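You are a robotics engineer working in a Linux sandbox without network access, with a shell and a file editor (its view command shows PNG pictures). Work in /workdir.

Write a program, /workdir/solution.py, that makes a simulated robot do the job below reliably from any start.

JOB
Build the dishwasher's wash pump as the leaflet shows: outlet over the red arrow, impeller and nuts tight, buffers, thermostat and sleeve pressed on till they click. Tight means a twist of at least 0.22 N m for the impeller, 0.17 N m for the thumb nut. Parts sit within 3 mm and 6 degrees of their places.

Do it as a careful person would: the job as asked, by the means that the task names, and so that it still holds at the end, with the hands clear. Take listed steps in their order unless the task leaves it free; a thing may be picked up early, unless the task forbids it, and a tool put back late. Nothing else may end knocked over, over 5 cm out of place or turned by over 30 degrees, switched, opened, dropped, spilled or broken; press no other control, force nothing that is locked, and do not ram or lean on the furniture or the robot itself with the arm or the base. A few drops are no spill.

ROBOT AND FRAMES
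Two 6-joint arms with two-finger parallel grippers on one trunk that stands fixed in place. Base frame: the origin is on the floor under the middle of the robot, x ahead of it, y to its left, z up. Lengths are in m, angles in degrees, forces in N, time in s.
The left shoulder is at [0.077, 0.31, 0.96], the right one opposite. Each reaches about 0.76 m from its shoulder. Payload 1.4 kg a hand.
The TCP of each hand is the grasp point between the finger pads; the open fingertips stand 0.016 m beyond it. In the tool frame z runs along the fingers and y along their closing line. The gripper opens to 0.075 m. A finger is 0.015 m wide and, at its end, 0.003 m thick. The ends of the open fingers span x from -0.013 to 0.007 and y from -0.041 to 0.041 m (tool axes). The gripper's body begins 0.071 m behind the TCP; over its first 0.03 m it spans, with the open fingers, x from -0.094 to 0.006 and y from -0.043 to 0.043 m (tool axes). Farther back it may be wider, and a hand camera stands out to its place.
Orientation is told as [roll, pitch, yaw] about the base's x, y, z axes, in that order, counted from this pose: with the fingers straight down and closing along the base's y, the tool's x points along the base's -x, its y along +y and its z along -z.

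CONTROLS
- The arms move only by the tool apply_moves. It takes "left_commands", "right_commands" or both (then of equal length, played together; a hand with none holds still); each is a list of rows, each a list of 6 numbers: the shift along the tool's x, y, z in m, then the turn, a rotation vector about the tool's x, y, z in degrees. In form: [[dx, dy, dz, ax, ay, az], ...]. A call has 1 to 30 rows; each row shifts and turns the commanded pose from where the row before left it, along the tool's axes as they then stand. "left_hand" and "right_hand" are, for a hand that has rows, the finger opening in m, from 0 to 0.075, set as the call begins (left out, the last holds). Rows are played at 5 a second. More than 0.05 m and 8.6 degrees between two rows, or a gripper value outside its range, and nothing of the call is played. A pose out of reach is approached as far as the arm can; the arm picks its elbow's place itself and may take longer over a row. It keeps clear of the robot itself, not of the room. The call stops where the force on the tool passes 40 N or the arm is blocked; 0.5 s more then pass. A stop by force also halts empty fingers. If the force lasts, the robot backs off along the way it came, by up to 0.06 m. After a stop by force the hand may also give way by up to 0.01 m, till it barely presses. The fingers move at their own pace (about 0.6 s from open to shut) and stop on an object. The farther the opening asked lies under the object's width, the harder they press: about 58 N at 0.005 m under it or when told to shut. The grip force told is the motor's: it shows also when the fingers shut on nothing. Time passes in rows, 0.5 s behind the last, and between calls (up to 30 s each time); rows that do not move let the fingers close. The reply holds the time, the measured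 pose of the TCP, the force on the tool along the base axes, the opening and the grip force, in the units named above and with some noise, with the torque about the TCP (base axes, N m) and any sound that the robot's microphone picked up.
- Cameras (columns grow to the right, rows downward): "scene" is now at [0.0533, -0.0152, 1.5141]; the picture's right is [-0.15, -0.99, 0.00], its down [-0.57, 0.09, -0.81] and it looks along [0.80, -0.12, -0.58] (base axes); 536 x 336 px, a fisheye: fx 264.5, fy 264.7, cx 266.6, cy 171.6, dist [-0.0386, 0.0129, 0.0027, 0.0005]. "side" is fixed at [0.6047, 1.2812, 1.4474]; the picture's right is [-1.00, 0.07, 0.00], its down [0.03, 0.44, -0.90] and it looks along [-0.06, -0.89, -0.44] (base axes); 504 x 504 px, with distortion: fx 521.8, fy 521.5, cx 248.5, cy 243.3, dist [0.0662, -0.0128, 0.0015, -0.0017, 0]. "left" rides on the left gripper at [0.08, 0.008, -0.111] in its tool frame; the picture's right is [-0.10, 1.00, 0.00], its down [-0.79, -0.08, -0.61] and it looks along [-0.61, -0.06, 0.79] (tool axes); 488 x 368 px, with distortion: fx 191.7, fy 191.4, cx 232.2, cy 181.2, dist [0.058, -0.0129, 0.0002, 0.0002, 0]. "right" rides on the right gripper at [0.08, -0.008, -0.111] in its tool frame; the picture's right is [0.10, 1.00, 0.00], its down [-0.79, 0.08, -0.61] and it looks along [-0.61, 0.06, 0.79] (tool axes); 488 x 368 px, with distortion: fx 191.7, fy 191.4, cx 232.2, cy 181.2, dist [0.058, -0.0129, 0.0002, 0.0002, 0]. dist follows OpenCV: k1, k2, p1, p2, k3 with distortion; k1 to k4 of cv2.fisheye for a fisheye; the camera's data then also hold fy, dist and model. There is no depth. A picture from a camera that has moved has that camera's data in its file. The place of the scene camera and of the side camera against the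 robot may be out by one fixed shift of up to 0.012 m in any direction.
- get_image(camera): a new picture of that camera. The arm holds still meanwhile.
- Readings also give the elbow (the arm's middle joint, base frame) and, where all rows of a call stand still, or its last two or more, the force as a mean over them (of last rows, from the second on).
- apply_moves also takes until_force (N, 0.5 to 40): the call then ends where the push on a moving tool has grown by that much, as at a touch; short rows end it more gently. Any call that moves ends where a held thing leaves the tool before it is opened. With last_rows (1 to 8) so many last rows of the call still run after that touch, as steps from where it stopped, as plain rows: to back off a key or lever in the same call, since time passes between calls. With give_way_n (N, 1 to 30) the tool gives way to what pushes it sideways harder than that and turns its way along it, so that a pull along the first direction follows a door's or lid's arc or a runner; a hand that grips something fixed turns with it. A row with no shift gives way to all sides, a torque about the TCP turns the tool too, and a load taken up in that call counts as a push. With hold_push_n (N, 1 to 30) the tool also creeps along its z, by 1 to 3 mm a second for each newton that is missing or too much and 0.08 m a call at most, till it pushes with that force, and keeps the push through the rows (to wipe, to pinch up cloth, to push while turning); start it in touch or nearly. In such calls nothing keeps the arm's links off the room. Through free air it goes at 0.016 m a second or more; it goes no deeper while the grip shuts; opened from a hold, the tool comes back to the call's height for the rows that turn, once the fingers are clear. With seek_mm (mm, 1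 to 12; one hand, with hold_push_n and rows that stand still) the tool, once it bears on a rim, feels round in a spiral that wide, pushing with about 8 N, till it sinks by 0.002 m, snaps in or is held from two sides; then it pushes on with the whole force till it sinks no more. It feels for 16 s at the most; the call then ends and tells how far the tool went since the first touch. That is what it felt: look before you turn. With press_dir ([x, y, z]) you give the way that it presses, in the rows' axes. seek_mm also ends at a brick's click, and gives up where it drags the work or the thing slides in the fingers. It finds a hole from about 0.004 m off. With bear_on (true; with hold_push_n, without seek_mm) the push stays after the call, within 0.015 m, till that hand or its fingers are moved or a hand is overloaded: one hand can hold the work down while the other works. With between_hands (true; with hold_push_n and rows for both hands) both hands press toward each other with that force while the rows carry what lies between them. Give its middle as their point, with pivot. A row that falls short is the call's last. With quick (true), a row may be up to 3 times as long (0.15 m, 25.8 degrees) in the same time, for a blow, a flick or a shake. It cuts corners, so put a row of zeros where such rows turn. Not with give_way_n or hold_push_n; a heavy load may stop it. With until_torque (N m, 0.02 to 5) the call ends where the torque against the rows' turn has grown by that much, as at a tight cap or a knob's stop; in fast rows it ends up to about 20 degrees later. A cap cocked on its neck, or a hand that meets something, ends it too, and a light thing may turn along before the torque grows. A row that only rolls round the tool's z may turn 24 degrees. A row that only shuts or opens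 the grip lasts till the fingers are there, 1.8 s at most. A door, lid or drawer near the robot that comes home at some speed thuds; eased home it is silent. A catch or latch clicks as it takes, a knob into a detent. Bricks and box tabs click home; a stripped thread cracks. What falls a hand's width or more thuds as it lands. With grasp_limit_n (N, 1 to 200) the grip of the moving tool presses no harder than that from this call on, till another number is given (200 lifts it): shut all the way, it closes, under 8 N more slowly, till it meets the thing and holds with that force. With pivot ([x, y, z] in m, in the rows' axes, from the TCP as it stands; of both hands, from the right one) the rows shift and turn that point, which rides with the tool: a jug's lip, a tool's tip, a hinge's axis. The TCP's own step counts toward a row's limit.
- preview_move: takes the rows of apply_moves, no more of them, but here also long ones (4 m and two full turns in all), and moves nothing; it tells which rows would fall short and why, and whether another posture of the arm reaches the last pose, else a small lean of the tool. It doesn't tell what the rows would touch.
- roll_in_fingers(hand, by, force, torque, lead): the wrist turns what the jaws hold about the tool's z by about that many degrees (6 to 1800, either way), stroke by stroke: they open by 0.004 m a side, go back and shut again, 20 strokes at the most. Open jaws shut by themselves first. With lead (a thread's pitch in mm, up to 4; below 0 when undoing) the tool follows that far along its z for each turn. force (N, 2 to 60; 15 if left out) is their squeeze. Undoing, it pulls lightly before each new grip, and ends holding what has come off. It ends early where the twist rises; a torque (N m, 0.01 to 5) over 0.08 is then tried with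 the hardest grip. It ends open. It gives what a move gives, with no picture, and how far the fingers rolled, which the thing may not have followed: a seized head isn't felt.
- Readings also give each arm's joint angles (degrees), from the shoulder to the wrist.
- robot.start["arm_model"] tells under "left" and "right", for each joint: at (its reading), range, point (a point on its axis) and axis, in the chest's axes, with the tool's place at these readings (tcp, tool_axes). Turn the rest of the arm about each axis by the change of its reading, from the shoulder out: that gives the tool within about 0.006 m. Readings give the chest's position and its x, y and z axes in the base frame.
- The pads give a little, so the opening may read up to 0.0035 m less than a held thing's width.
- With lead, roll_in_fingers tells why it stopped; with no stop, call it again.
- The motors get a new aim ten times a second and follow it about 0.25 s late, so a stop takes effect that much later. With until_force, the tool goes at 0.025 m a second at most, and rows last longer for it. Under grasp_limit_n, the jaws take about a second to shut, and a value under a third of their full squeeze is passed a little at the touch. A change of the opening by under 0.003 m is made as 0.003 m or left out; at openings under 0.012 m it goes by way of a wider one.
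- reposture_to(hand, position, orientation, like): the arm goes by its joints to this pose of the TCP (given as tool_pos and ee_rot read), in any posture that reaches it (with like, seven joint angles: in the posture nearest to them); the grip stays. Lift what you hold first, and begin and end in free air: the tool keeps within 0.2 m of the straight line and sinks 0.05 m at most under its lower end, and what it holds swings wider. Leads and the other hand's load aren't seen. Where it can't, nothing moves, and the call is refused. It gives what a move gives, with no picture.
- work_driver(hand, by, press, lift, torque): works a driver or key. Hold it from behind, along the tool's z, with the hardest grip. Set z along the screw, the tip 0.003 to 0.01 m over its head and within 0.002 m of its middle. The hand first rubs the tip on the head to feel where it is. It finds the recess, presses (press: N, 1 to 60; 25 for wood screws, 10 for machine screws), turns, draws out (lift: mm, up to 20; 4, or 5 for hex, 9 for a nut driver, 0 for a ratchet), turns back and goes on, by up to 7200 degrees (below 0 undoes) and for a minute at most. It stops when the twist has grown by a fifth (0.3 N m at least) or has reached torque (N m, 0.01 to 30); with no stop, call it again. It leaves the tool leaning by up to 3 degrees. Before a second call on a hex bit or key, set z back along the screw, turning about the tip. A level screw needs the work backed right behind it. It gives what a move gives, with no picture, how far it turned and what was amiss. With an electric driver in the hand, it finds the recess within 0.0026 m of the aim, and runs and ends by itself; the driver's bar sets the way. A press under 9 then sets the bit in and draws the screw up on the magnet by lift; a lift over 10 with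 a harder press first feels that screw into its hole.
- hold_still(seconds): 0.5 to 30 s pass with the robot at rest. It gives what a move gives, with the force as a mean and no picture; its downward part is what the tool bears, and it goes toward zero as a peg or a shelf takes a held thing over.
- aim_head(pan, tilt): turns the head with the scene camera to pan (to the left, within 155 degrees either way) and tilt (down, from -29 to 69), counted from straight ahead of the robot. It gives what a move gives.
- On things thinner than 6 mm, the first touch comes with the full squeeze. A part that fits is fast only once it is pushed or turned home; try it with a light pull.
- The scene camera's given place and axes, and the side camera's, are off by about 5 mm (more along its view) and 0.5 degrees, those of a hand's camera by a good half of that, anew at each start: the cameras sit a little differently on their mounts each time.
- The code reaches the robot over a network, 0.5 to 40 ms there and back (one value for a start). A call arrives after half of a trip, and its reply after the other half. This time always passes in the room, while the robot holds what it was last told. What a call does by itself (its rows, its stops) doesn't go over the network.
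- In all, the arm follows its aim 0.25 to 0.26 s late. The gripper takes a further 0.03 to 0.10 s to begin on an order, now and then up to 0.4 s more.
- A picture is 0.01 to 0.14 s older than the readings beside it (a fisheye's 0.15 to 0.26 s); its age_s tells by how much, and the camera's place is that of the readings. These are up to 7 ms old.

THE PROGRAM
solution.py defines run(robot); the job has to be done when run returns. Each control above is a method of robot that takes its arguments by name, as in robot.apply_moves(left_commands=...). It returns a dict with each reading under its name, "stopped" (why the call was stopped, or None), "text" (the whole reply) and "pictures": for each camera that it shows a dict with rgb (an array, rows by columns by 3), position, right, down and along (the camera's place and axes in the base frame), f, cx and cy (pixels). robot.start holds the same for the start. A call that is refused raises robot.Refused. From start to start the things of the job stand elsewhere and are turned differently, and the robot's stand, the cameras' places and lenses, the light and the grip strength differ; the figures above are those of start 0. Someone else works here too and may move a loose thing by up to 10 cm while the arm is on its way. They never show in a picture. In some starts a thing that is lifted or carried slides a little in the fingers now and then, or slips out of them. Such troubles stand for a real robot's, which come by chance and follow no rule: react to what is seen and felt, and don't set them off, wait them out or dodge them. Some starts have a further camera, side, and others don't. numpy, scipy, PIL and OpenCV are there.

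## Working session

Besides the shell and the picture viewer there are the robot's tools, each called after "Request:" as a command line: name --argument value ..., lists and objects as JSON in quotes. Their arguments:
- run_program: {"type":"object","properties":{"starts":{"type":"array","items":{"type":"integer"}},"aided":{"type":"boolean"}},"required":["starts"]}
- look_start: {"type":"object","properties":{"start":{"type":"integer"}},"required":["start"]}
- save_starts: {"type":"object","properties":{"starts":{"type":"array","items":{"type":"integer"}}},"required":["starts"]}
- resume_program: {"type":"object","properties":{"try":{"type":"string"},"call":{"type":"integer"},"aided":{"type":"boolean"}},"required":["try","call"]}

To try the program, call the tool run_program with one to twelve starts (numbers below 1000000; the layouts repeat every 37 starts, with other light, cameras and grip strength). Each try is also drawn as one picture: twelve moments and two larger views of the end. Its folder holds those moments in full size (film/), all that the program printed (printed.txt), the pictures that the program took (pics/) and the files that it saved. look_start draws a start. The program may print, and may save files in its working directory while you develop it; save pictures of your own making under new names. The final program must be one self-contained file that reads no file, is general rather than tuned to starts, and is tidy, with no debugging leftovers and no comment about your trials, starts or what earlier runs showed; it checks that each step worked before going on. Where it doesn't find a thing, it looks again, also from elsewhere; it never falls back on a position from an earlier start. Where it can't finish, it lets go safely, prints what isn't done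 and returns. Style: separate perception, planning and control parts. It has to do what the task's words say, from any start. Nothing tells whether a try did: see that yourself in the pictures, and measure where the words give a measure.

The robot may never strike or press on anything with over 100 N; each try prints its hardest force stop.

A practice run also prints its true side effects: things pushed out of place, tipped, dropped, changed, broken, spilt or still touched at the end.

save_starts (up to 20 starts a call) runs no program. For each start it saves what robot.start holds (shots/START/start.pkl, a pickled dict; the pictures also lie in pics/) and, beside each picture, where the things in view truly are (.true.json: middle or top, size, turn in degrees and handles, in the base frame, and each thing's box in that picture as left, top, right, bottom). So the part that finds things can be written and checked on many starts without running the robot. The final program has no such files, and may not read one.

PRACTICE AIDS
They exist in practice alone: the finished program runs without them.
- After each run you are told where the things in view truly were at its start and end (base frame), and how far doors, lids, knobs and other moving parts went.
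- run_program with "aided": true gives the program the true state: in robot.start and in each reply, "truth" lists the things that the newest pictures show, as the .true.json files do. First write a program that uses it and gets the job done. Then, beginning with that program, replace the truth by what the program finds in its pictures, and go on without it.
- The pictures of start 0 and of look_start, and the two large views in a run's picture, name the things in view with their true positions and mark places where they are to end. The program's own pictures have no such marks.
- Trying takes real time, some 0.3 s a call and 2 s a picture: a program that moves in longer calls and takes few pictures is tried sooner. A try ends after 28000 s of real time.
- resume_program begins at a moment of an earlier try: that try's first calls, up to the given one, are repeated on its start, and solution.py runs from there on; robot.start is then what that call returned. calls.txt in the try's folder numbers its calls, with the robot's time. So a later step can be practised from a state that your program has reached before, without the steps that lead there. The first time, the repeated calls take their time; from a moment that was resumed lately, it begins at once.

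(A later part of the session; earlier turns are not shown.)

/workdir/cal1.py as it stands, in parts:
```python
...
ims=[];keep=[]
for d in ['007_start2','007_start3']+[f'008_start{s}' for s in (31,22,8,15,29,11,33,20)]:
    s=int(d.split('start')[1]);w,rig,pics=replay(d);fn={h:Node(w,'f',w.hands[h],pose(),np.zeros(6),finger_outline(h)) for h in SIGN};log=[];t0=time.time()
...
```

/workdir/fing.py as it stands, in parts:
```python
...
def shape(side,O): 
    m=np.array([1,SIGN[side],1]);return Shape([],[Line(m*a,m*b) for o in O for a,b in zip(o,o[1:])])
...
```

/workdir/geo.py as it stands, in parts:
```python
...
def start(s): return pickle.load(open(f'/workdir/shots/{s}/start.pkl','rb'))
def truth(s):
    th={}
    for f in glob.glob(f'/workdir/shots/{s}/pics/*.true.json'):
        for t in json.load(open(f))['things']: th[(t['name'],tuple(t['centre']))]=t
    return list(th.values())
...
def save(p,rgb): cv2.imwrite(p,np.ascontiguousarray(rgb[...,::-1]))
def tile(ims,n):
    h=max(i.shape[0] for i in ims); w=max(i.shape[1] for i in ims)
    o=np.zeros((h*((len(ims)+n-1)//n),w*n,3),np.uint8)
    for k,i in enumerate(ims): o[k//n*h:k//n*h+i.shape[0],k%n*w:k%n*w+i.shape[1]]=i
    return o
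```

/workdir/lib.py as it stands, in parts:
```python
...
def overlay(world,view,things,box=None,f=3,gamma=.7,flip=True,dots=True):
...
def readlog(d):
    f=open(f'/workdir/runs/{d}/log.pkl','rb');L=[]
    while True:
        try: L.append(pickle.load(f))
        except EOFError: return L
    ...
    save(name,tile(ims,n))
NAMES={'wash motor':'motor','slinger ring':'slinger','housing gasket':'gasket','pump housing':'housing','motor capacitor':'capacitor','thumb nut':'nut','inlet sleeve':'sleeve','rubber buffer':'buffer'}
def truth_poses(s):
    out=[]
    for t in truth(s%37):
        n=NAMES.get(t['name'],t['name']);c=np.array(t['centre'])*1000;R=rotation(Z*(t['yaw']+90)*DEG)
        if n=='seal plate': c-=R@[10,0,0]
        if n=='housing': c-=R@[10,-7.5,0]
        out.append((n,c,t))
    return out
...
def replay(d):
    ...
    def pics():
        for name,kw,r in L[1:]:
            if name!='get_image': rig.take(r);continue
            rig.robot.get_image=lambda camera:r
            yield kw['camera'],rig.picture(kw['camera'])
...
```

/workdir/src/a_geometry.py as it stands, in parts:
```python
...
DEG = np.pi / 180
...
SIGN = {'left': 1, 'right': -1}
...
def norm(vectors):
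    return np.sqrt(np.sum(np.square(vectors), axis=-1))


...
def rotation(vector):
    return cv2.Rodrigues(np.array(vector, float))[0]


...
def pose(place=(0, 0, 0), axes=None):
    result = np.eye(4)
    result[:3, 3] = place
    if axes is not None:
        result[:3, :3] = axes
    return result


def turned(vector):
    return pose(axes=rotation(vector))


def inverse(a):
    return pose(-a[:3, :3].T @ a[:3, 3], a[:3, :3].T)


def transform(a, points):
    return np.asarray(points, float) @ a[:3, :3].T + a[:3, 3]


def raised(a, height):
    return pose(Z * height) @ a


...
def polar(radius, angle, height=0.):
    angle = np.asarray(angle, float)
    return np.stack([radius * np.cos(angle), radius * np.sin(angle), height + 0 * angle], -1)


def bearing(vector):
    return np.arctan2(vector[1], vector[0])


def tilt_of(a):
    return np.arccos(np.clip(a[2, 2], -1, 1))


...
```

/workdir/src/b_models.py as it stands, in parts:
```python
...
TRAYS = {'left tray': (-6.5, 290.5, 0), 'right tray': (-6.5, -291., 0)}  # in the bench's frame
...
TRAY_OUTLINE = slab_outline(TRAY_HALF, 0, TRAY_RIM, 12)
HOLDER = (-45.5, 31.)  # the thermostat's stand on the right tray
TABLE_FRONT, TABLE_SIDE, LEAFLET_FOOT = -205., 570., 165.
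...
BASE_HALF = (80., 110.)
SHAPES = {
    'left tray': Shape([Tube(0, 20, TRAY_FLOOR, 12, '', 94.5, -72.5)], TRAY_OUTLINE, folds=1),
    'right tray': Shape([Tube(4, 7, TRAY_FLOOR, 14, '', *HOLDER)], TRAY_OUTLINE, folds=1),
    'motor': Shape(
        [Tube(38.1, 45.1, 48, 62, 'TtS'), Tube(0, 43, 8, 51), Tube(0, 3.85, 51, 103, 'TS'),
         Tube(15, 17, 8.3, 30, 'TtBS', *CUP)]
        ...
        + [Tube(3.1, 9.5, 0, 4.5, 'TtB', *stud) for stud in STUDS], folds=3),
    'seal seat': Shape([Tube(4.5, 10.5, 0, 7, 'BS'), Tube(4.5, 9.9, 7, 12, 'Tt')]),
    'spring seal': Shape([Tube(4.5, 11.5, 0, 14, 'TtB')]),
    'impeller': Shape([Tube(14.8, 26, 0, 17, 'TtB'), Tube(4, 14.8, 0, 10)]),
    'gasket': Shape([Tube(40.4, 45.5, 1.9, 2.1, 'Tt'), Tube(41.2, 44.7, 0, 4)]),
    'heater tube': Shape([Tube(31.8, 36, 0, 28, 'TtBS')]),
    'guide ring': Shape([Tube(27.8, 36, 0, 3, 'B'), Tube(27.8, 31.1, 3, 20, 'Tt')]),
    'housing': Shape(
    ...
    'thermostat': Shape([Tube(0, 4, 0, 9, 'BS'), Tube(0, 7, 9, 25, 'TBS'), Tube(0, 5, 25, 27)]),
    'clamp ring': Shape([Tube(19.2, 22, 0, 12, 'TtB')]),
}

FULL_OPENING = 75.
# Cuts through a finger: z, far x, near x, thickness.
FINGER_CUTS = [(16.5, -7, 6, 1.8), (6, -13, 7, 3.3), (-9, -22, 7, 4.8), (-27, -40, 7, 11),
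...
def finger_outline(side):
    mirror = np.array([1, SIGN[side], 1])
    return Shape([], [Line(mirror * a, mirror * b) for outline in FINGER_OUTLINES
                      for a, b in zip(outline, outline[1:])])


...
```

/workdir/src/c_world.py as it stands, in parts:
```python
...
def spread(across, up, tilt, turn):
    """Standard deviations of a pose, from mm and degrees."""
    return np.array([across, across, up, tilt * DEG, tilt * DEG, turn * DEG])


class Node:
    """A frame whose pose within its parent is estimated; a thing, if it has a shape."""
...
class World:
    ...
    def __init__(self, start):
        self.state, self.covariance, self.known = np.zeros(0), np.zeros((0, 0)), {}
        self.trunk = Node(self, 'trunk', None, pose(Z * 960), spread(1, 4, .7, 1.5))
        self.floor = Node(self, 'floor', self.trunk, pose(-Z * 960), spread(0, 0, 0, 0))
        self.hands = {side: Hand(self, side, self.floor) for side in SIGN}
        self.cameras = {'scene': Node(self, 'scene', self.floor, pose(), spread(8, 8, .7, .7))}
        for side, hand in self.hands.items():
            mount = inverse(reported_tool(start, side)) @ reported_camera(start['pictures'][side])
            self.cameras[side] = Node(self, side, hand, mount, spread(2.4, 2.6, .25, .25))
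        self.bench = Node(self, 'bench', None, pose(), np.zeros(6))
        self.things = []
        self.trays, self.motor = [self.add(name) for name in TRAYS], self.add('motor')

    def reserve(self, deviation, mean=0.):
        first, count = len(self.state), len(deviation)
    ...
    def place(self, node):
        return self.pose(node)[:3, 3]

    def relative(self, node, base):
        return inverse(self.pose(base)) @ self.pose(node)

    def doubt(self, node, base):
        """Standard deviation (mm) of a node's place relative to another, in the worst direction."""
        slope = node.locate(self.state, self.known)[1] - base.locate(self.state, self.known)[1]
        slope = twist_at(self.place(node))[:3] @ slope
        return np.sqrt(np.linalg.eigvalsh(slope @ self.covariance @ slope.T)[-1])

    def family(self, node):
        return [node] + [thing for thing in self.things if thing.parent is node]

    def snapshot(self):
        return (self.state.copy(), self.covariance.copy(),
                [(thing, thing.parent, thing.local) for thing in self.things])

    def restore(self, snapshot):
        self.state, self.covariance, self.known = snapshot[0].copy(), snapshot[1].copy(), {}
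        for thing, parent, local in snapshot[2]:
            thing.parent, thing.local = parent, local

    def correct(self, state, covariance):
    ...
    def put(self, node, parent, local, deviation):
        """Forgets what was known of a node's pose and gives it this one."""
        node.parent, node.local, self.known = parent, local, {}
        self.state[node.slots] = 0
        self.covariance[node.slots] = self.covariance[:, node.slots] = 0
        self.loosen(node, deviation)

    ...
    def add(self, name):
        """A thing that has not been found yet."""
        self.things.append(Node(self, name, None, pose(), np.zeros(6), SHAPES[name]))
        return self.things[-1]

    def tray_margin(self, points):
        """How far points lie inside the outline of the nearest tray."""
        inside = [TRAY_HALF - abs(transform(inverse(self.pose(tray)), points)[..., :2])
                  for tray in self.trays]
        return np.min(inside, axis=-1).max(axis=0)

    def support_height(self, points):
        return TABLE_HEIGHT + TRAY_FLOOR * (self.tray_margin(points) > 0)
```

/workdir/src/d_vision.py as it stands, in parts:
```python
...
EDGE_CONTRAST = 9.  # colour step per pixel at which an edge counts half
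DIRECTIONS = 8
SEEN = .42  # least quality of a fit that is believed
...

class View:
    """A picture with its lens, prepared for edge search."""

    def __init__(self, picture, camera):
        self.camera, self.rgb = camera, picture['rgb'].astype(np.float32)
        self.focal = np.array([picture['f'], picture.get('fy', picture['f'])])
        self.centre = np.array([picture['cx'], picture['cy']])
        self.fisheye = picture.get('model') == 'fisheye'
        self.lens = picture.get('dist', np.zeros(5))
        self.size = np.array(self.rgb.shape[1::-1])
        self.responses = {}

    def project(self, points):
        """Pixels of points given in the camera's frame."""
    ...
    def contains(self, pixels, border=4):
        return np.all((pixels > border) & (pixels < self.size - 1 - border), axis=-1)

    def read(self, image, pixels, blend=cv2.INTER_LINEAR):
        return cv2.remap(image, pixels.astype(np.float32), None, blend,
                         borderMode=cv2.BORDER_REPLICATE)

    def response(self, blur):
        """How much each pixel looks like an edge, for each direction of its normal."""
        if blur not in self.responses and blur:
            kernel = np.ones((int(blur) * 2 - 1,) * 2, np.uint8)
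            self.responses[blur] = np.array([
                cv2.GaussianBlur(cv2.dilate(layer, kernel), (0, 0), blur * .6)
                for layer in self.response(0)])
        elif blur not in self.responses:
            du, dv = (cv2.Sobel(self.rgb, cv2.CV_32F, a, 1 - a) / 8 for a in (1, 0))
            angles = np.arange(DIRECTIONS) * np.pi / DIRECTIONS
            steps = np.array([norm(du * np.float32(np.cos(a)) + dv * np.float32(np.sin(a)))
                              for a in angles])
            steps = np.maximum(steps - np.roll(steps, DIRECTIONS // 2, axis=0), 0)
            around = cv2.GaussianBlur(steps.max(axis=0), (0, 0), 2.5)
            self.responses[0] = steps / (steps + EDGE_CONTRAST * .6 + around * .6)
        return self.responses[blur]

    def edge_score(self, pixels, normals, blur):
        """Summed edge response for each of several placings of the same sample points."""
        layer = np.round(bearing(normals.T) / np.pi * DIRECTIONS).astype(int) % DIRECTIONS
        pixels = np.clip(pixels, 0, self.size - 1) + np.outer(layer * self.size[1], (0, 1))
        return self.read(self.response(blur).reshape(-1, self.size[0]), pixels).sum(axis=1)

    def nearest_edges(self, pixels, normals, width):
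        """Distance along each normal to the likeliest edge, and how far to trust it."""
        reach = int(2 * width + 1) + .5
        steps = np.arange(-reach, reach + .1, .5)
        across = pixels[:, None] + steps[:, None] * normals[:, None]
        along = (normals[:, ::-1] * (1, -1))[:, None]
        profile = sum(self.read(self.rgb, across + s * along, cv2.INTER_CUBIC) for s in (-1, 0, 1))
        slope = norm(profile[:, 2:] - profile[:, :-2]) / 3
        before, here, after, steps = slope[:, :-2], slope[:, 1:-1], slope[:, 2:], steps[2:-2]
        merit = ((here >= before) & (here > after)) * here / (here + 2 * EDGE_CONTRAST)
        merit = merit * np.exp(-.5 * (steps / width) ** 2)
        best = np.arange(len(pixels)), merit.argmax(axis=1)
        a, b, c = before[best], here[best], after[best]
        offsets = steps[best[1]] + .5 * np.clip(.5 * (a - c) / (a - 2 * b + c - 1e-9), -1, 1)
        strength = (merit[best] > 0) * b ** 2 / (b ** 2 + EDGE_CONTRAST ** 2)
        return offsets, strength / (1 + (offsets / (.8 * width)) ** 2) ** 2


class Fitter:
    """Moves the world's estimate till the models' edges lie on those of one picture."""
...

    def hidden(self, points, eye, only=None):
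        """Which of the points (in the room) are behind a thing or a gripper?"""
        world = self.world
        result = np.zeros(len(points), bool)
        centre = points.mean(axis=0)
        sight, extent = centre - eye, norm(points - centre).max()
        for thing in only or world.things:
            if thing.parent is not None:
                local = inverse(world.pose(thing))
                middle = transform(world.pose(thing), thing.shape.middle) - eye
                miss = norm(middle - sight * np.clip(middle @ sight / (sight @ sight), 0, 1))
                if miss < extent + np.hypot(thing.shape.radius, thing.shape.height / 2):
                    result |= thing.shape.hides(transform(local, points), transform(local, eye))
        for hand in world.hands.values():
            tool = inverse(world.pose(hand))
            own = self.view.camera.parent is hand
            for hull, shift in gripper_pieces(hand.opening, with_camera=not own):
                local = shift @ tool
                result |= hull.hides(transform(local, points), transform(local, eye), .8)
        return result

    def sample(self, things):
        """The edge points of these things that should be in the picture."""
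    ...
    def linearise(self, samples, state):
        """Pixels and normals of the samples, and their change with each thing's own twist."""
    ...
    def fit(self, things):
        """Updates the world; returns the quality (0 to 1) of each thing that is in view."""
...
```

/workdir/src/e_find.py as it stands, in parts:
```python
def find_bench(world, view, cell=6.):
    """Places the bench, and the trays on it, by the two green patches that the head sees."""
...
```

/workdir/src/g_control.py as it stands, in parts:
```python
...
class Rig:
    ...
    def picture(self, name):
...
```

```bash
cd /workdir; export OMP_NUM_THREADS=1 OPENBLAS_NUM_THREADS=1; cat > col1.py <<'E'
from lib import *
import collections
PAINT={'slinger':(9.8,2),'seal plate':(25,4.5),'seal seat':(7.2,12),'spring seal':(8,14),'impeller':(20,17),'gasket':(43,3),'heater tube':(34,28),'guide ring':(29.5,20),'housing':(22,47.5),'nut':(8,14),'buffer':(5,18),'capacitor':(12.8,52),'sleeve':(16,40),'clamp ring':(20.6,12),'thermostat':(3,17)}
D=collections.defaultdict(list);Q=collections.defaultdict(list);ims=[]
for d in ['007_start2','007_start3']+[f'008_start{s}' for s in (31,22,8,15,29,11,33,20)]:
    s=int(d.split('start')[1]);w,rig,pics=replay(d);fn={h:Node(w,'f',w.hands[h],pose(),np.zeros(6),finger_outline(h)) for h in SIGN};log=[];t0=time.time()
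    for h in SIGN: Fitter(w,View(rig.robot.start['pictures'][h],w.cameras[h])).fit([fn[h]])
    n=0;gs={h:[] for h in SIGN}
    for h,v in pics:
        F=Fitter(w,v)
        if h=='scene':
            find_bench(w,v);continue
        if w.hands[h].opening>70: F.fit([fn[h]])
        q=F.fit(w.trays);n+=1
        if n==1:
            for nm,c,t in truth_poses(s):
                if t['tilt']>1 and nm!='thermostat': continue
                th=w.motor if nm=='motor' else w.add(nm);P=pose(c-th.shape.middle)
                if nm=='thermostat':
                    if t['tilt']<45: continue
                    continue
                w.put(th,w.bench,inverse(w.pose(w.bench))@P,spread(.5,.3,.1,.1))
            # truth is in the room: free the bench
            for th in w.things[2:]:
                if th.parent is not None:
                    P=w.pose(th);w.put(th,w.bench,th.local,spread(12,.1,.1,1))
            T0={th:w.place(th).copy() for th in w.things[2:] if th.parent is not None}
            off=np.mean([t['centre'] for t in truth(s) if t['name']=='wash motor'],0)[:2]*1000;off=np.r_[w.place(w.bench)[:2]-np.round((off-[20,20])/50)*50-20,0]*0
        for th in w.things[2:]:
            if th.parent is None: continue
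            if w.doubt(th,v.camera)>3: F.fit([th])
        q=F.fit([t for t in w.things if t.parent is not None])
        px=v.rgb[::4,::4].reshape(-1,3);g=(px[:,1]-np.maximum(px[:,0],px[:,2]))/(px[:,1]+10)>.1
        if g.sum()<100: continue
        ref=np.median(px[g],0);gs[h].append(ref)
        for th,x in q.items():
            Q[th.name].append(x)
            if th.name in PAINT and x>.45:
                r,z=PAINT[th.name];p=transform(w.pose(th),polar(r,np.arange(12)*30*DEG,z));ok=~F.hidden(p+Z*1,w.place(v.camera));u=v.project(transform(inverse(w.pose(v.camera)),p));ok&=v.contains(u)
                if ok.sum()>5: D[th.name].append(np.log(np.median(v.read(v.rgb,u[ok][None])[0],0)+5)-np.log(ref+5))
        if s==15 and n<5: ims.append(overlay(w,v,w.things[:3]+[t for t in w.things[3:] if t.parent is not None],(60,120,428,368),2))
    print(s,{h:(np.mean(gs[h],0).round(),np.std(gs[h],0).round()) for h in SIGN},round(time.time()-t0))
M=np.array([[1/3,1/3,1/3],[1,-1,0],[0,-1,1]])
for n in D:
    a=np.array(D[n])@M.T;print(f'{n:12s}',len(a),np.median(a,0),a.std(0),np.percentile(a[:,0],[0,100]),'q',np.percentile(Q[n],[5,25,50,75]))
print(np.percentile(Q['motor'],[5,25,50,75]))
save('v/a.png',tile(ims,2))
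E
python col1.py
```

```text
2 {'left': (array([ 94., 111.,  84.], dtype=float32), array([14., 15., 11.], dtype=float32)), 'right': (array([ 88., 102.,  77.], dtype=float32), array([6., 7., 5.], dtype=float32))} 2
3 {'left': (array([74., 84., 63.], dtype=float32), array([ 9., 11.,  8.], dtype=float32)), 'right': (array([81., 93., 70.], dtype=float32), array([3., 3., 2.], dtype=float32))} 2
31 {'left': (array([ 88., 102.,  75.], dtype=float32), array([6., 6., 6.], dtype=float32)), 'right': (array([79., 90., 64.], dtype=float32), array([12., 14.,  9.], dtype=float32))} 2
22 {'left': (array([66., 81., 64.], dtype=float32), array([13., 15., 13.], dtype=float32)), 'right': (array([62., 76., 60.], dtype=float32), array([4., 5., 4.], dtype=float32))} 2
8 {'left': (array([70., 86., 69.], dtype=float32), array([8., 9., 8.], dtype=float32)), 'right': (array([77., 92., 70.], dtype=float32), array([4., 4., 5.], dtype=float32))} 2
15 {'left': (array([74., 88., 67.], dtype=float32), array([8., 9., 6.], dtype=float32)), 'right': (array([73., 87., 67.], dtype=float32), array([6., 7., 5.], dtype=float32))} 3
29 {'left': (array([68., 78., 56.], dtype=float32), array([8., 9., 9.], dtype=float32)), 'right': (array([82., 94., 68.], dtype=float32), array([8., 9., 6.], dtype=float32))} 3
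11 {'left': (array([78., 93., 73.], dtype=float32), array([8., 9., 9.], dtype=float32)), 'right': (array([84., 98., 73.], dtype=float32), array([4., 4., 6.], dtype=float32))} 2
33 {'left': (array([ 98., 111.,  81.], dtype=float32), array([6., 6., 4.], dtype=float32)), 'right': (array([ 90., 104.,  76.], dtype=float32), array([2., 2., 0.], dtype=float32))} 1
20 {'left': (array([ 98., 119.,  97.], dtype=float32), array([0., 1., 0.], dtype=float32)), 'right': (array([ 82., 104.,  84.], dtype=float32), array([5., 6., 4.], dtype=float32))} 1
slinger      34 [-0.89  0.22  0.06] [0.13 0.09 0.1 ] [-1.27 -0.58] q [0.34 0.52 0.62 0.68]
seal plate   41 [0.9  0.22 0.18] [0.19 0.03 0.02] [0.44 1.23] q [0.37 0.48 0.54 0.63]
seal seat    40 [1.02 0.19 0.21] [0.13 0.03 0.03] [0.67 1.37] q [0.32 0.57 0.7  0.81]
spring seal  36 [0.38 0.25 0.12] [0.26 0.06 0.04] [-0.07  1.05] q [0.39 0.52 0.58 0.65]
gasket       53 [ 0.1   0.76 -0.12] [0.28 0.13 0.06] [-0.44  0.58] q [0.2  0.48 0.64 0.75]
heater tube  41 [0.78 0.2  0.2 ] [0.17 0.02 0.05] [0.07 1.12] q [0.35 0.49 0.62 0.7 ]
guide ring   47 [-0.03 -0.14  0.66] [0.24 0.08 0.11] [-0.64  0.5 ] q [0.28 0.45 0.52 0.62]
impeller     35 [ 0.8   0.25 -0.07] [0.15 0.04 0.06] [0.52 1.21] q [0.27 0.52 0.66 0.76]
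clamp ring   43 [0.27 0.15 0.15] [0.36 0.04 0.04] [-0.62  0.69] q [0.26 0.43 0.58 0.71]
capacitor    45 [0.75 0.21 0.19] [0.13 0.02 0.03] [0.25 0.97] q [0.25 0.43 0.58 0.68]
nut          56 [-0.1   0.53 -0.7 ] [0.37 0.12 0.2 ] [-0.81  0.91] q [0.24 0.35 0.46 0.56]
housing      33 [-0.23  0.22  0.22] [0.16 0.05 0.09] [-0.44  0.19] q [0.21 0.44 0.52 0.6 ]
[0.19 0.3  0.43 0.54]
```

View /workdir/v/a.png

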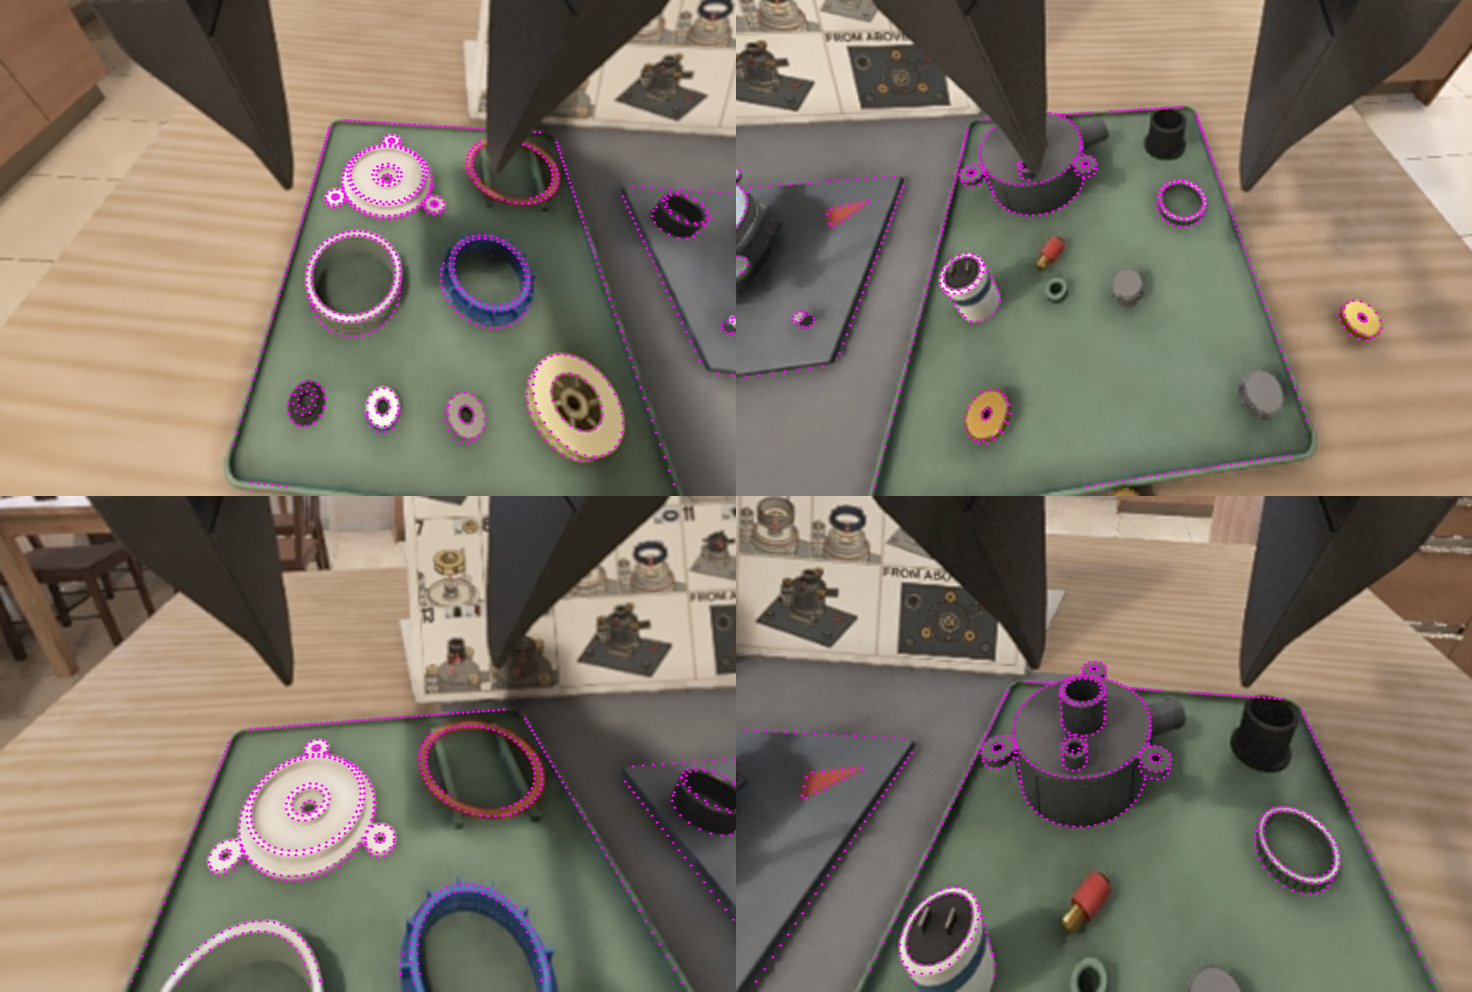

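```bash
cd /workdir; export OMP_NUM_THREADS=1 OPENBLAS_NUM_THREADS=1
python - <<'E'
import re
p='src/b_models.py';s=open(p).read()
s=s.replace('''FULL_OPENING = 75.
''','''# A ring of points on a part with its colour, and by how much (log) its brightness may vary.
Patch = namedtuple('Patch', 'radius height colour gloss', defaults=(.3,))
WHITE, BLACK, BRASS = (215, 203, 188), (33, 31, 28), (150, 105, 36)
PAINT = {
    'buffer': [Patch(5, 18, (112, 106, 106))],
    'capacitor': [Patch(12.8, 52, WHITE), Patch(9, 52, (60, 55, 55), .45)],
    'slinger': [Patch(9.8, 2, BLACK)],
    'seal plate': [Patch(25, 4.5, WHITE)],
    'seal seat': [Patch(7.2, 12, (238, 228, 218), .2)],
    'spring seal': [Patch(8, 14, (138, 127, 113), .35)],
    'impeller': [Patch(20, 17, (225, 205, 148))],
    'gasket': [Patch(43, 3, (165, 85, 55), .4)],
    'heater tube': [Patch(34, 28, (190, 182, 172), .35)],
    'guide ring': [Patch(29.5, 20, (55, 76, 120), .35)],
    'housing': [Patch(22, 47.5, (66, 62, 60))],
    'nut': [Patch(8, 14, BRASS, .5)],
    'sleeve': [Patch(16, 36, BLACK)],
    'thermostat': [Patch(2.5, 17, (160, 52, 46), .4), Patch(.8, 4, (160, 120, 50), .6)],
    'clamp ring': [Patch(20.6, 12, (130, 128, 118), .5)],
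}
PARTS = list(PAINT) + ['buffer', 'nut', 'nut']
GASKET_RAILS = 8.

FULL_OPENING = 75.
''')
open(p,'w').write(s)
p='src/c_world.py';s=open(p).read()
s=s.replace('''        self.trays, self.motor = [self.add(name) for name in TRAYS], self.add('motor')
''','''        self.trays, self.motor = [self.add(name) for name in TRAYS], self.add('motor')
        self.parts = [self.add(name) for name in PARTS]
''')
s=s.replace('''    def family(self, node):
        return [node] + [thing for thing in self.things if thing.parent is node]
''','''    def family(self, node):
        """A node with all that rides on it."""
        return [node] + [member for thing in self.things if thing.parent is node
                         for member in self.family(thing)]

    def found(self):
        return [thing for thing in self.things if thing.parent is not None]

    def lay(self, thing, there, deviation):
        """Takes a thing to lie on the bench at this pose in the room."""
        self.put(thing, self.bench, inverse(self.pose(self.bench)) @ there, deviation)
''')
open(p,'w').write(s)
p='src/d_vision.py';s=open(p).read()
s=s.replace('''        layer = np.round(bearing(normals.T) / np.pi * DIRECTIONS).astype(int) % DIRECTIONS
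        pixels = np.clip(pixels, 0, self.size - 1) + np.outer(layer * self.size[1], (0, 1))
''','''        layer = np.round(bearing(normals.T).T / np.pi * DIRECTIONS).astype(int) % DIRECTIONS
        pixels = np.clip(pixels, 0, self.size - 1) + layer[..., None] * (0, self.size[1])
''')
s=s.replace('''    def hidden(self, points, eye, only=None):''','''    def hidden(self, points, eye, ignore=None):''')
s=s.replace('''        for thing in only or world.things:
            if thing.parent is not None:
''','''        for thing in world.found():
            if thing is not ignore:
''')
s=s.replace('''    def response(self, blur):''','''    def likeness(self, patch):
        """How well each pixel agrees with a patch's colour, from 0 to 1."""
        if patch not in self.responses:
            wanted = tone(np.float32(patch.colour))
            leeway = np.float32([patch.gloss, .05, .07]) + np.float32([0, .2, .22]) * abs(wanted)
            miss = np.sum(np.square((self.tones - wanted) / leeway), axis=-1)
            self.responses[patch] = 1 / (1 + np.square(miss / 6))
        return self.responses[patch]

    def response(self, blur):''')
s=s.replace('''        self.responses = {}
''','''        self.tones, self.responses = tone(self.rgb), {}
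''')
s=s.replace('''class View:''','''def tone(rgb):
    """Brightness, redness and blueness, as logarithms."""
    return np.log(rgb + 12) @ np.float32([[1 / 3, 1, 0], [1 / 3, -1, -1], [1 / 3, 0, 1]])


class View:''')
open(p,'w').write(s)
E
cat >> src/e_find.py <<'E'
def resting_ways(name):
    """Groups of poses in which a part may rest over a spot; those of a group differ by a turn."""
    shape = SHAPES[name]
    if name == 'thermostat':
        lying = pose(Z * shape.radius, rotation(Y * 90 * DEG)) @ pose(-Z * PAINT[name][0].height)
        return [[turned(Z * a * DEG) @ lying for a in range(0, 360, 20)], [pose(Z)]]
    if name == 'gasket':
        return [[pose(Z * GASKET_RAILS)], [pose()]]
    return [[turned(Z * a * DEG) for a in range(0, 360 // shape.folds if shape.folds else 1, 12)]]


class Finder(Fitter):
    """Finds things in one picture, and judges whether they are where they are believed to be."""

    RANGE = 480.

    def pixels_of(self, points):
        return self.view.project(transform(inverse(self.world.pose(self.view.camera)), points))

    def colour_match(self, thing):
        """How well the picture has the thing's colours where they should show."""
        world, view, matches = self.world, self.view, []
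        for patch in PAINT.get(thing.name, ()):
            points = transform(world.pose(thing), ring(patch.radius, patch.height))
            pixels = self.pixels_of(points)
            shown = view.contains(pixels) & ~self.hidden(points, world.place(view.camera), thing)
            if shown.sum() > 2:
                matches.append(view.read(view.likeness(patch), pixels[shown][None]).mean())
        return np.mean(matches) if matches else 1.

    def share_in_view(self, thing):
        world = self.world
        cloud = thing.shape.cloud[::len(thing.shape.cloud) // 60 + 1]
        points, eye = transform(world.pose(thing), cloud), world.place(self.view.camera)
        seen = transform(inverse(world.pose(self.view.camera)), points)
        return np.mean(self.view.contains(self.view.project(seen)) & (seen[:, 2] > .45 * norm(seen))
                       & (norm(seen) < self.RANGE) & ~self.hidden(points, eye, thing))

    def merit(self, thing):
        """Fits a thing with all that rides on it; how believable the result is, from 0 to 1."""
        quality = self.fit(self.world.family(thing)).get(thing, 0)
        return quality * (.4 + .6 * self.colour_match(thing))

    def best_fit(self, thing, guesses, deviation):
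        """Tries poses in the room for a thing; the best merit with its pose. Changes nothing."""
        world, before, results = self.world, self.world.snapshot(), [(0, None)]
        for guess in guesses:
            world.lay(thing, guess, deviation)
            merit = self.merit(thing) * min(1, self.share_in_view(thing) + .35)
            results.append((merit, world.pose(thing)))
            world.restore(before)
        return max(results, key=lambda result: result[0])

    def free_spots(self, cell=2.5):
        """Places on the bench and the trays that are in the picture and near enough."""
        world = self.world
        grid = np.stack(np.meshgrid(np.arange(TABLE_FRONT, LEAFLET_FOOT, cell),
                                    np.arange(-TABLE_SIDE, TABLE_SIDE, cell), 0), -1).reshape(-1, 3)
        spots = transform(world.pose(world.bench), grid)
        seen = transform(inverse(world.pose(self.view.camera)), spots)
        spots = spots[(norm(seen) < self.RANGE) & (seen[:, 2] > .45 * norm(seen))]
        spots = spots[self.view.contains(self.pixels_of(spots))]
        for thing in world.found():
            if thing.name in PAINT and thing.parent is world.bench:
                spots = spots[norm((spots - world.place(thing))[:, :2]) > .8 * thing.shape.radius]
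        spots[:, 2] = world.support_height(spots)
        return spots

    def likely_spots(self, name, rest, spots, count):
        """The spots where a part's colour and the edge of its rim show best."""
        view, patch = self.view, PAINT[name][0]
        likeness = cv2.dilate(view.likeness(patch), np.ones((2, 2), np.uint8))
        points = spots[:, None] + transform(rest, ring(patch.radius, patch.height))
        colour = np.zeros(0)
        for batch in np.array_split(points, len(points) // 30000 + 1):
            colour = np.r_[colour, view.read(likeness, self.pixels_of(batch)).mean(axis=1)]
        chosen = np.argsort(-colour)[:20000]
        chosen = chosen[colour[chosen] > .35]
        spots, score = spots[chosen], colour[chosen]
        if len(spots) and tilt_of(rest) < .1:
            tube = min(SHAPES[name].tubes, key=lambda t: abs(t.top - patch.height)
                       + 9 * (not t.inner <= patch.radius <= t.outer))
            rim = self.pixels_of(spots[:, None] + transform(rest, ring(tube.outer, tube.top, 24)))
            along = np.roll(rim, 1, axis=1) - np.roll(rim, -1, axis=1)
            score = score * view.edge_score(rim, along[..., ::-1] * (1, -1), 1) / 24
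        best = []
        while len(best) < count and len(spots) and score.max() > .17:
            best.append(spots[score.argmax()])
            apart = norm(spots - best[-1]) > 12
            spots, score = spots[apart], score[apart]
        return best

    def likely_turns(self, thing, poses):
        """Of poses that differ by a turn, the two that agree best with the picture."""
        world, before, scores = self.world, self.world.snapshot(), []
        for guess in poses if len(poses) > 2 else ():
            world.lay(thing, guess, np.zeros(6))
            lines = self.linearise(self.sample([thing]), world.state)
            scores.append(self.colour_match(thing) * sum(
                self.view.edge_score(pixels[None], normals, 2)[0] / len(pixels)
                for pixels, normals, *_ in lines))
        world.restore(before)
        return [poses[k] for k in np.argsort(scores)[-2:]] or poses

    def on_rim(self, thing, place):
        """Could a part at this place be lying partly on a tray's rim?"""
        return abs(self.world.tray_margin(place) - 1.5) < thing.shape.radius + 1.5

    def candidates(self, thing, spots):
        for poses in resting_ways(thing.name):
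            for spot in self.likely_spots(thing.name, poses[0], spots, 2 + 2 * PARTS.count(thing.name)):
                guesses = self.likely_turns(thing, [pose(spot) @ rest for rest in poses])
                deviation = spread(3, .3, .3, 8 * (len(poses) > 1))
                merit, there = self.best_fit(thing, guesses, deviation)
                if thing.shape.radius < 25 and self.on_rim(thing, spot):
                    tilted, other = self.best_fit(thing, [raised(g, 3) for g in guesses],
                                                  deviation + spread(1, 3, 15, 0))
                    if tilted > merit + .05:
                        merit, there, deviation = tilted - .05, other, deviation + spread(1, 3, 10, 0)
                if merit > SEEN:
                    yield merit, thing.name, there, deviation

    def find(self, things):
        """Looks for these lost parts; each place goes to the kind that explains it best."""
        world, spots = self.world, self.free_spots()
        kinds = {thing.name: thing for thing in things}
        found = [c for thing in kinds.values() if len(spots) for c in self.candidates(thing, spots)]
        for merit, name, there, deviation in sorted(found, key=lambda c: -c[0]):
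            thing = next((t for t in things if t.name == name and t.parent is None), None)
            if thing and not self.overlaps(SHAPES[name], there):
                world.lay(thing, there, deviation)
                self.fit([thing])

    def overlaps(self, shape, there):
        world, middle = self.world, transform(there, shape.middle)
        local = transform(inverse(world.pose(world.motor)), middle)
        return (world.motor.parent is not None and np.all(abs(local[:2]) < BASE_HALF)) or any(
            norm((transform(world.pose(other), other.shape.middle) - middle)[:2])
            < .8 * (min(shape.radius, 46) + min(other.shape.radius, 46))
            for other in world.parts if other.parent is world.bench)


E
python - <<'E'
p='/workdir/src/a_geometry.py';s=open(p).read()
s=s.replace('''def bearing(vector):''','''def ring(radius, height=0., count=10):
    return polar(radius, np.arange(count) * 2 * np.pi / count, height)


def bearing(vector):''')
open(p,'w').write(s)
E
cat > det1.py <<'E'
from lib import *
ims=[]
DS=['007_start2','007_start3']+[f'008_start{s}' for s in (31,22,8,15,29,11,33,20)]
for d in DS[int(sys.argv[1])::int(sys.argv[2])]:
    s=int(d.split('start')[1]);w,rig,pics=replay(d);fn={h:Node(w,'f',w.hands[h],pose(),np.zeros(6),finger_outline(h)) for h in SIGN};log=[];t0=time.time()
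    for h in SIGN: Fitter(w,View(rig.robot.start['pictures'][h],w.cameras[h])).fit([fn[h]])
    n=0;cnt=[];V=[]
    for h,v in pics:
        F=Finder(w,v)
        if h=='scene':
            find_bench(w,v);w.put(w.motor,w.bench,pose(),spread(14,.05,.02,2));qm=F.fit([w.motor]);continue
        n+=1
        if n>8: break
        F.fit([fn[h]]);F.fit(w.trays)
        for t in w.found()[3:]: F.fit([t])
        F.find([t for t in w.parts if t.parent is None]);cnt.append(len(w.found())-3)
        if n in(1,2): V.append(overlay(w,v,w.found(),(60,120,428,368),1.3))
    T=truth_poses(s);mt=[c for nm,c,t in T if nm=='motor'][0]
    P=[(t.name,transform(w.pose(t),t.shape.middle)) for t in w.parts if t.parent is not None]
    A=[];B=[];bad=[]
    for nm,p in P:
        c=[c for n2,c,t in T if n2==nm]
        if c: A.append(p);B.append(min(c,key=lambda c:norm(c-p)))
    A=np.array(A);B=np.array(B);names=[nm for nm,p in P if any(n2==nm for n2,_,_ in T)];k=norm(A-B)<30
    R=Rotation.align_vectors((B[k]-B[k].mean(0))*[1,1,0],(A[k]-A[k].mean(0))*[1,1,0])[0].as_matrix();E=(A-A[k].mean(0))@R.T+B[k].mean(0)-B
    print(s,cnt,'motor q',list(qm.values()),'missing',[t.name for t in w.parts if t.parent is None],'bad',[(nm,e.round(1)) for nm,e in zip(names,E) if norm(e)>3],'med',np.median(norm(E)).round(2),round(time.time()-t0));ims+=V
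save(f'v/a{sys.argv[1]}.png',tile(ims,4))
E
python det1.py 0 2 & python det1.py 1 2; wait
```

```text
2 [8, 16, 16, 16, 16, 17, 17, 17] motor q [np.float64(0.5865004817217102)] missing ['sleeve'] bad [('slinger', array([-1.2,  2.8,  0.3])), ('gasket', array([ 2.1, -2.3,  0.2]))] med 1.21 10
31 [8, 13, 13, 14, 14, 15, 15, 15] motor q [np.float64(0.6258118726137355)] missing ['sleeve', 'nut', 'nut'] bad [('thermostat', array([ 0.7, -3.5, -0.2]))] med 1.62 11
8 [8, 17, 17, 17, 17, 17, 17, 17] motor q [np.float64(0.6037330537963138)] missing ['sleeve'] bad [('slinger', array([ 0.3,  3.6, -0.6])), ('nut', array([ 0.6, -4.4, -0. ])), ('clamp ring', array([ 1.8, -3. ,  0.1])), ('nut', array([-0.5, -3.1, -0.1])), ('nut', array([-1.2, -3.6, -0. ]))] med 2.65 8
29 [8, 18, 18, 18, 18, 18, 18, 18] motor q [np.float64(0.5832598338730685)] missing [] bad [('gasket', array([ 0.3, -3.1,  0.3]))] med 1.92 7
33 [7, 12, 12, 12] motor q [np.float64(0.53585158724302)] missing ['spring seal', 'housing', 'nut', 'sleeve', 'nut', 'nut'] bad [('capacitor', array([-1.4,  3.9, -0.2])), ('thermostat', array([ 0.7,  4.8, -0.2])), ('clamp ring', array([ 0.1,  5.1, -0.1]))] med 2.57 9
3 [8, 16, 16, 17, 17, 17, 17, 17] motor q [np.float64(0.6094221276481545)] missing ['sleeve'] bad [('slinger', array([0. , 3.1, 0.5])), ('nut', array([-0.1, -3.7, -0.1])), ('clamp ring', array([-0. , -3.6, -0.1]))] med 2.42 9
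22 [9, 17, 17, 18, 18, 18, 18, 18] motor q [np.float64(0.6085317072242055)] missing [] bad [('slinger', array([-1.7,  6.2, -0.2])), ('seal plate', array([0.4, 3.1, 0.4])), ('seal seat', array([241.5,  16.7,   0.2])), ('heater tube', array([0.8, 3.5, 0.7])), ('nut', array([ 0. , -2.6, -5.7])), ('thermostat', array([-0.2, -4.1,  0.3])), ('clamp ring', array([ 0.1, -3. ,  0.2])), ('nut', array([ 0.4, -3.1,  0.3]))] med 3.01 10
15 [8, 16, 16, 16, 16, 16, 16, 17] motor q [np.float64(0.5062344725409793)] missing ['nut'] bad [] med 0.61 8
11 [7, 11, 11, 12, 12, 13, 13, 14] motor q [np.float64(0.5972693614598927)] missing ['buffer', 'sleeve', 'buffer', 'nut'] bad [('spring seal', array([ 247.1, -422.6,    4. ]))] med 0.85 12
20 [8, 14, 14, 15] motor q [np.float64(0.6470859067836954)] missing ['sleeve', 'thermostat', 'nut'] bad [('seal seat', array([-1.2,  2.9, -0.1])), ('clamp ring', array([ 1. , -3.3, -0.1]))] med 1.73 8
```

View /workdir/v/a1.png

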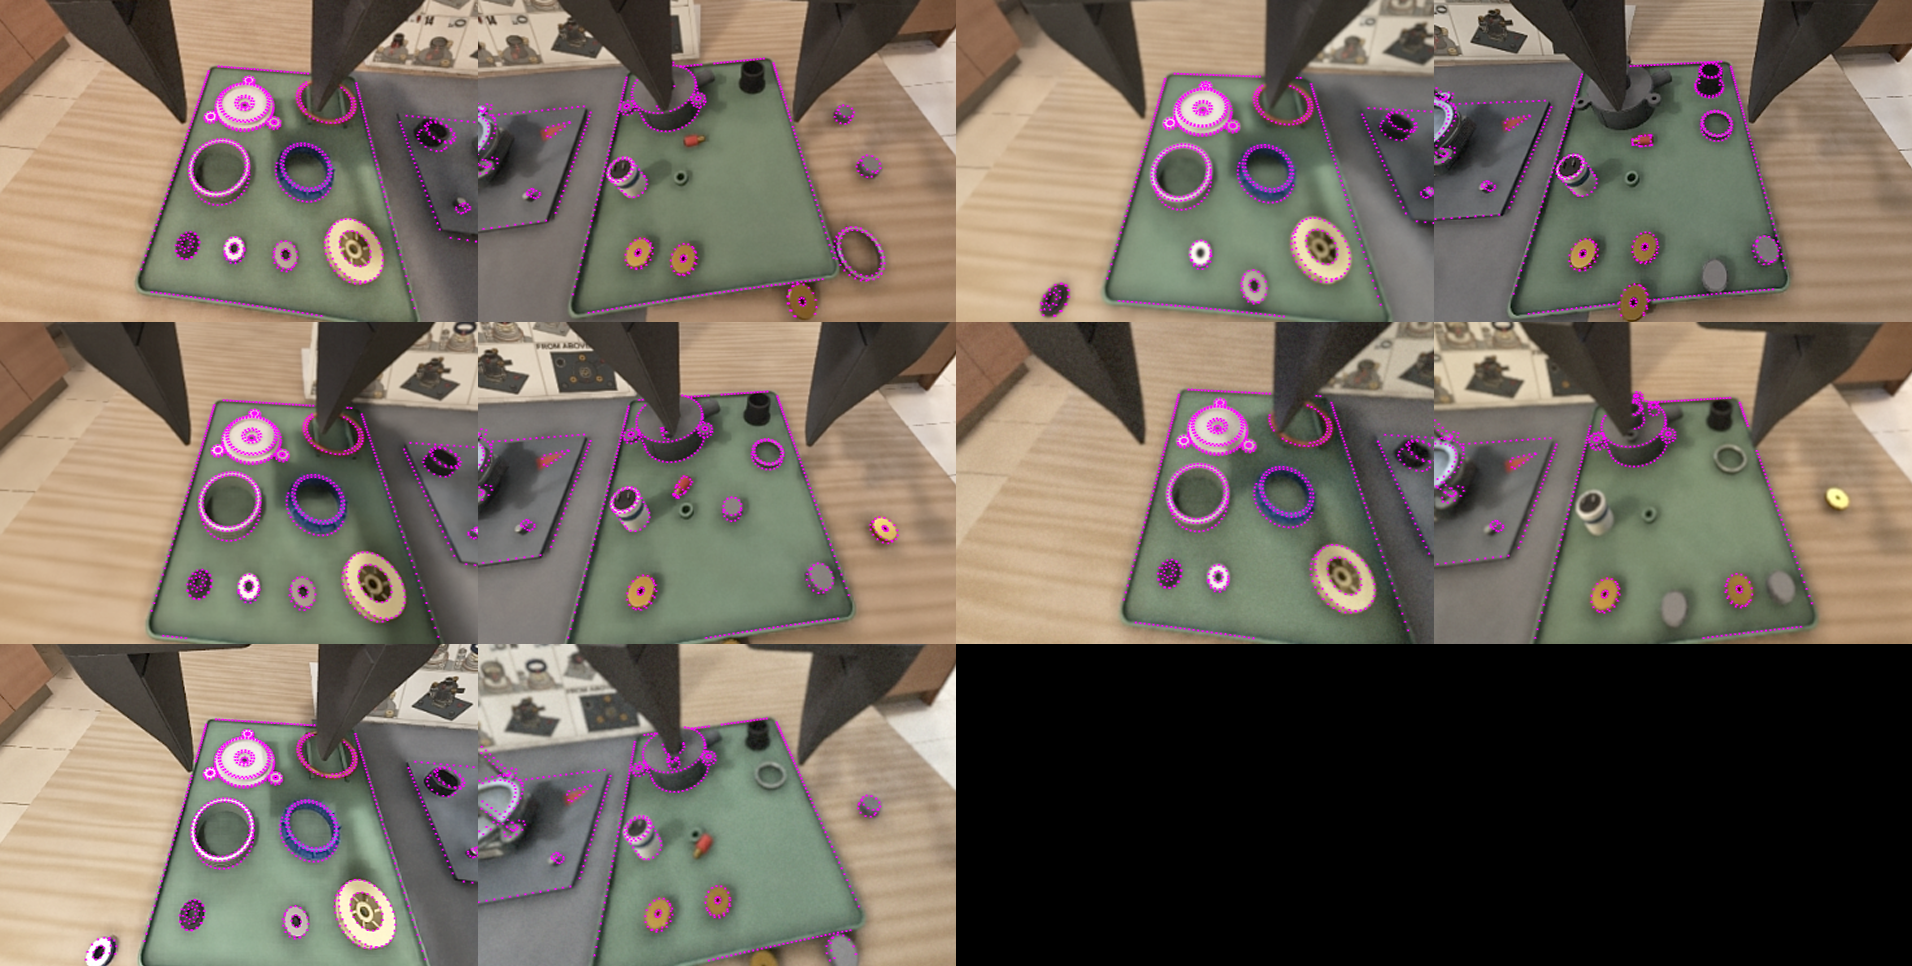

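```bash
cd /workdir; export OMP_NUM_THREADS=1 OPENBLAS_NUM_THREADS=1
python - <<'E'
p='src/d_vision.py';s=open(p).read()
s=s.replace('''        self.tones, self.responses = tone(self.rgb), {}
''','''        self.tones, self.responses = tone(self.rgb), {}
        brightness = cv2.GaussianBlur(self.rgb.mean(axis=2), (0, 0), 1.5)
        self.contrast = EDGE_CONTRAST * (.35 + brightness / 170) / self.softness()

    def softness(self, extra=1.5):
        """Width of the picture's edges in pixels, from how little a further blur flattens them."""
        grey = self.rgb.mean(axis=2)
        sharp, soft = (np.hypot(cv2.Sobel(image, -1, 1, 0), cv2.Sobel(image, -1, 0, 1))
                       for image in (grey, cv2.GaussianBlur(grey, (0, 0), extra)))
        crests = (soft > np.percentile(soft, 93)) & (sharp >= cv2.blur(sharp, (3, 3)) * 1.04)
        ratio = np.clip(np.median(soft[crests] / sharp[crests]), .4, .85)
        return extra * ratio / np.sqrt(1 - ratio ** 2)
''')
s=s.replace("steps / (steps + EDGE_CONTRAST * .6 + around * .6)","steps / (steps + (self.contrast + around) * .6)")
s=s.replace('''        merit = ((here >= before) & (here > after)) * here / (here + 2 * EDGE_CONTRAST)
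''','''        contrast = self.read(self.contrast, pixels[None])[0]
        merit = ((here >= before) & (here > after)) * here / (here + 2 * contrast[:, None])
''')
s=s.replace("(b ** 2 + EDGE_CONTRAST ** 2)","(b ** 2 + contrast ** 2)")
open(p,'w').write(s)
E
cat >> lib.py <<'E'
def crop(w,v,th,size=200,dots=True,things=None,margin=1.5,gamma=.7):
    c=transform(w.relative(th,v.camera),th.shape.middle);u=v.project(c)
    r=int(np.clip(np.hypot(th.shape.radius,th.shape.height/2)*margin*v.focal[0]/max(c[2],30),12,170));W,H=v.size
    x,y=int(W-1-u[0]),int(H-1-u[1]);x=int(np.clip(x,r,W-r));y=int(np.clip(y,r,H-r));f=size/(2*r)
    im=(255*(v.rgb/255)**gamma).astype(np.uint8)[::-1,::-1];im=cv2.resize(np.ascontiguousarray(im[y-r:y+r,x-r:x+r]),(size,size),interpolation=cv2.INTER_CUBIC)
    F=Fitter(w,v);S=F.sample(things or [th])
    if dots and S:
        for k,l in enumerate(F.linearise(S,w.state)):
            for p in (np.array([W-1,H-1])-l[0]-[x-r,y-r]+.5)*f-.5: cv2.circle(im,(int(p[0]*16),int(p[1]*16)),14,(255,0,255) if S[k].thing is th else (0,255,255),-1,cv2.LINE_AA,4)
    return im
E
cat > det2.py <<'E'
from lib import *
ims=[]
for d in ['007_start2','007_start3']+[f'008_start{s}' for s in (31,22,8,15,29,11,33,20)]:
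    L=readlog(d);print(d,[round(float(View(r['pictures'][kw['camera']],None).softness()),2) for n,kw,r in L if n=='get_image'][:7])
for d in ['008_start29','008_start22']:
    s=int(d.split('start')[1]);w,rig,pics=replay(d);fn={h:Node(w,'f',w.hands[h],pose(),np.zeros(6),finger_outline(h)) for h in SIGN};n=0
    for h,v in pics:
        F=Finder(w,v)
        if h=='scene':
            find_bench(w,v);continue
        n+=1
        if n>8: break
        F.fit([fn[h]]);F.fit(w.trays)
        for t in w.found()[2:]: F.fit([t])
        F.find([t for t in w.parts if t.parent is None])
        if n in(4,8):
            for t in w.found():
                if t.name in('sleeve','buffer','thermostat','capacitor','nut') and F.share_in_view(t)>.6 and (n==4)==(t.name in('sleeve','thermostat','capacitor')): ims+=[crop(w,v,t,230,False),crop(w,v,t,230)]
save(f'v/a.png',tile(ims,8))
E
python det2.py
```

```text
007_start2 [0.99, 1.2, 1.02, 1.23, 1.03, 1.25, 1.06]
007_start3 [0.89, 0.9, 0.89, 0.92, 0.89, 0.93, 0.93]
008_start31 [0.96, 0.94, 0.81, 0.98, 0.8, 0.98, 0.84]
008_start22 [0.91, 1.22, 0.76, 1.25, 0.76, 1.25, 0.79]
008_start8 [0.88, 1.11, 0.84, 1.14, 0.84, 1.14, 0.87]
008_start15 [0.99, 0.95, 0.89, 0.99, 0.89, 0.99, 0.91]
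008_start29 [0.93, 0.85, 0.74, 0.88, 0.76, 0.89, 0.77]
008_start11 [0.97, 1.22, 1.19, 1.25, 1.21, 1.27, 1.23]
008_start33 [0.99, 1.14, 1.09, 1.19, 1.08]
008_start20 [0.82, 0.75, 1.23, 0.8, 1.25]
```

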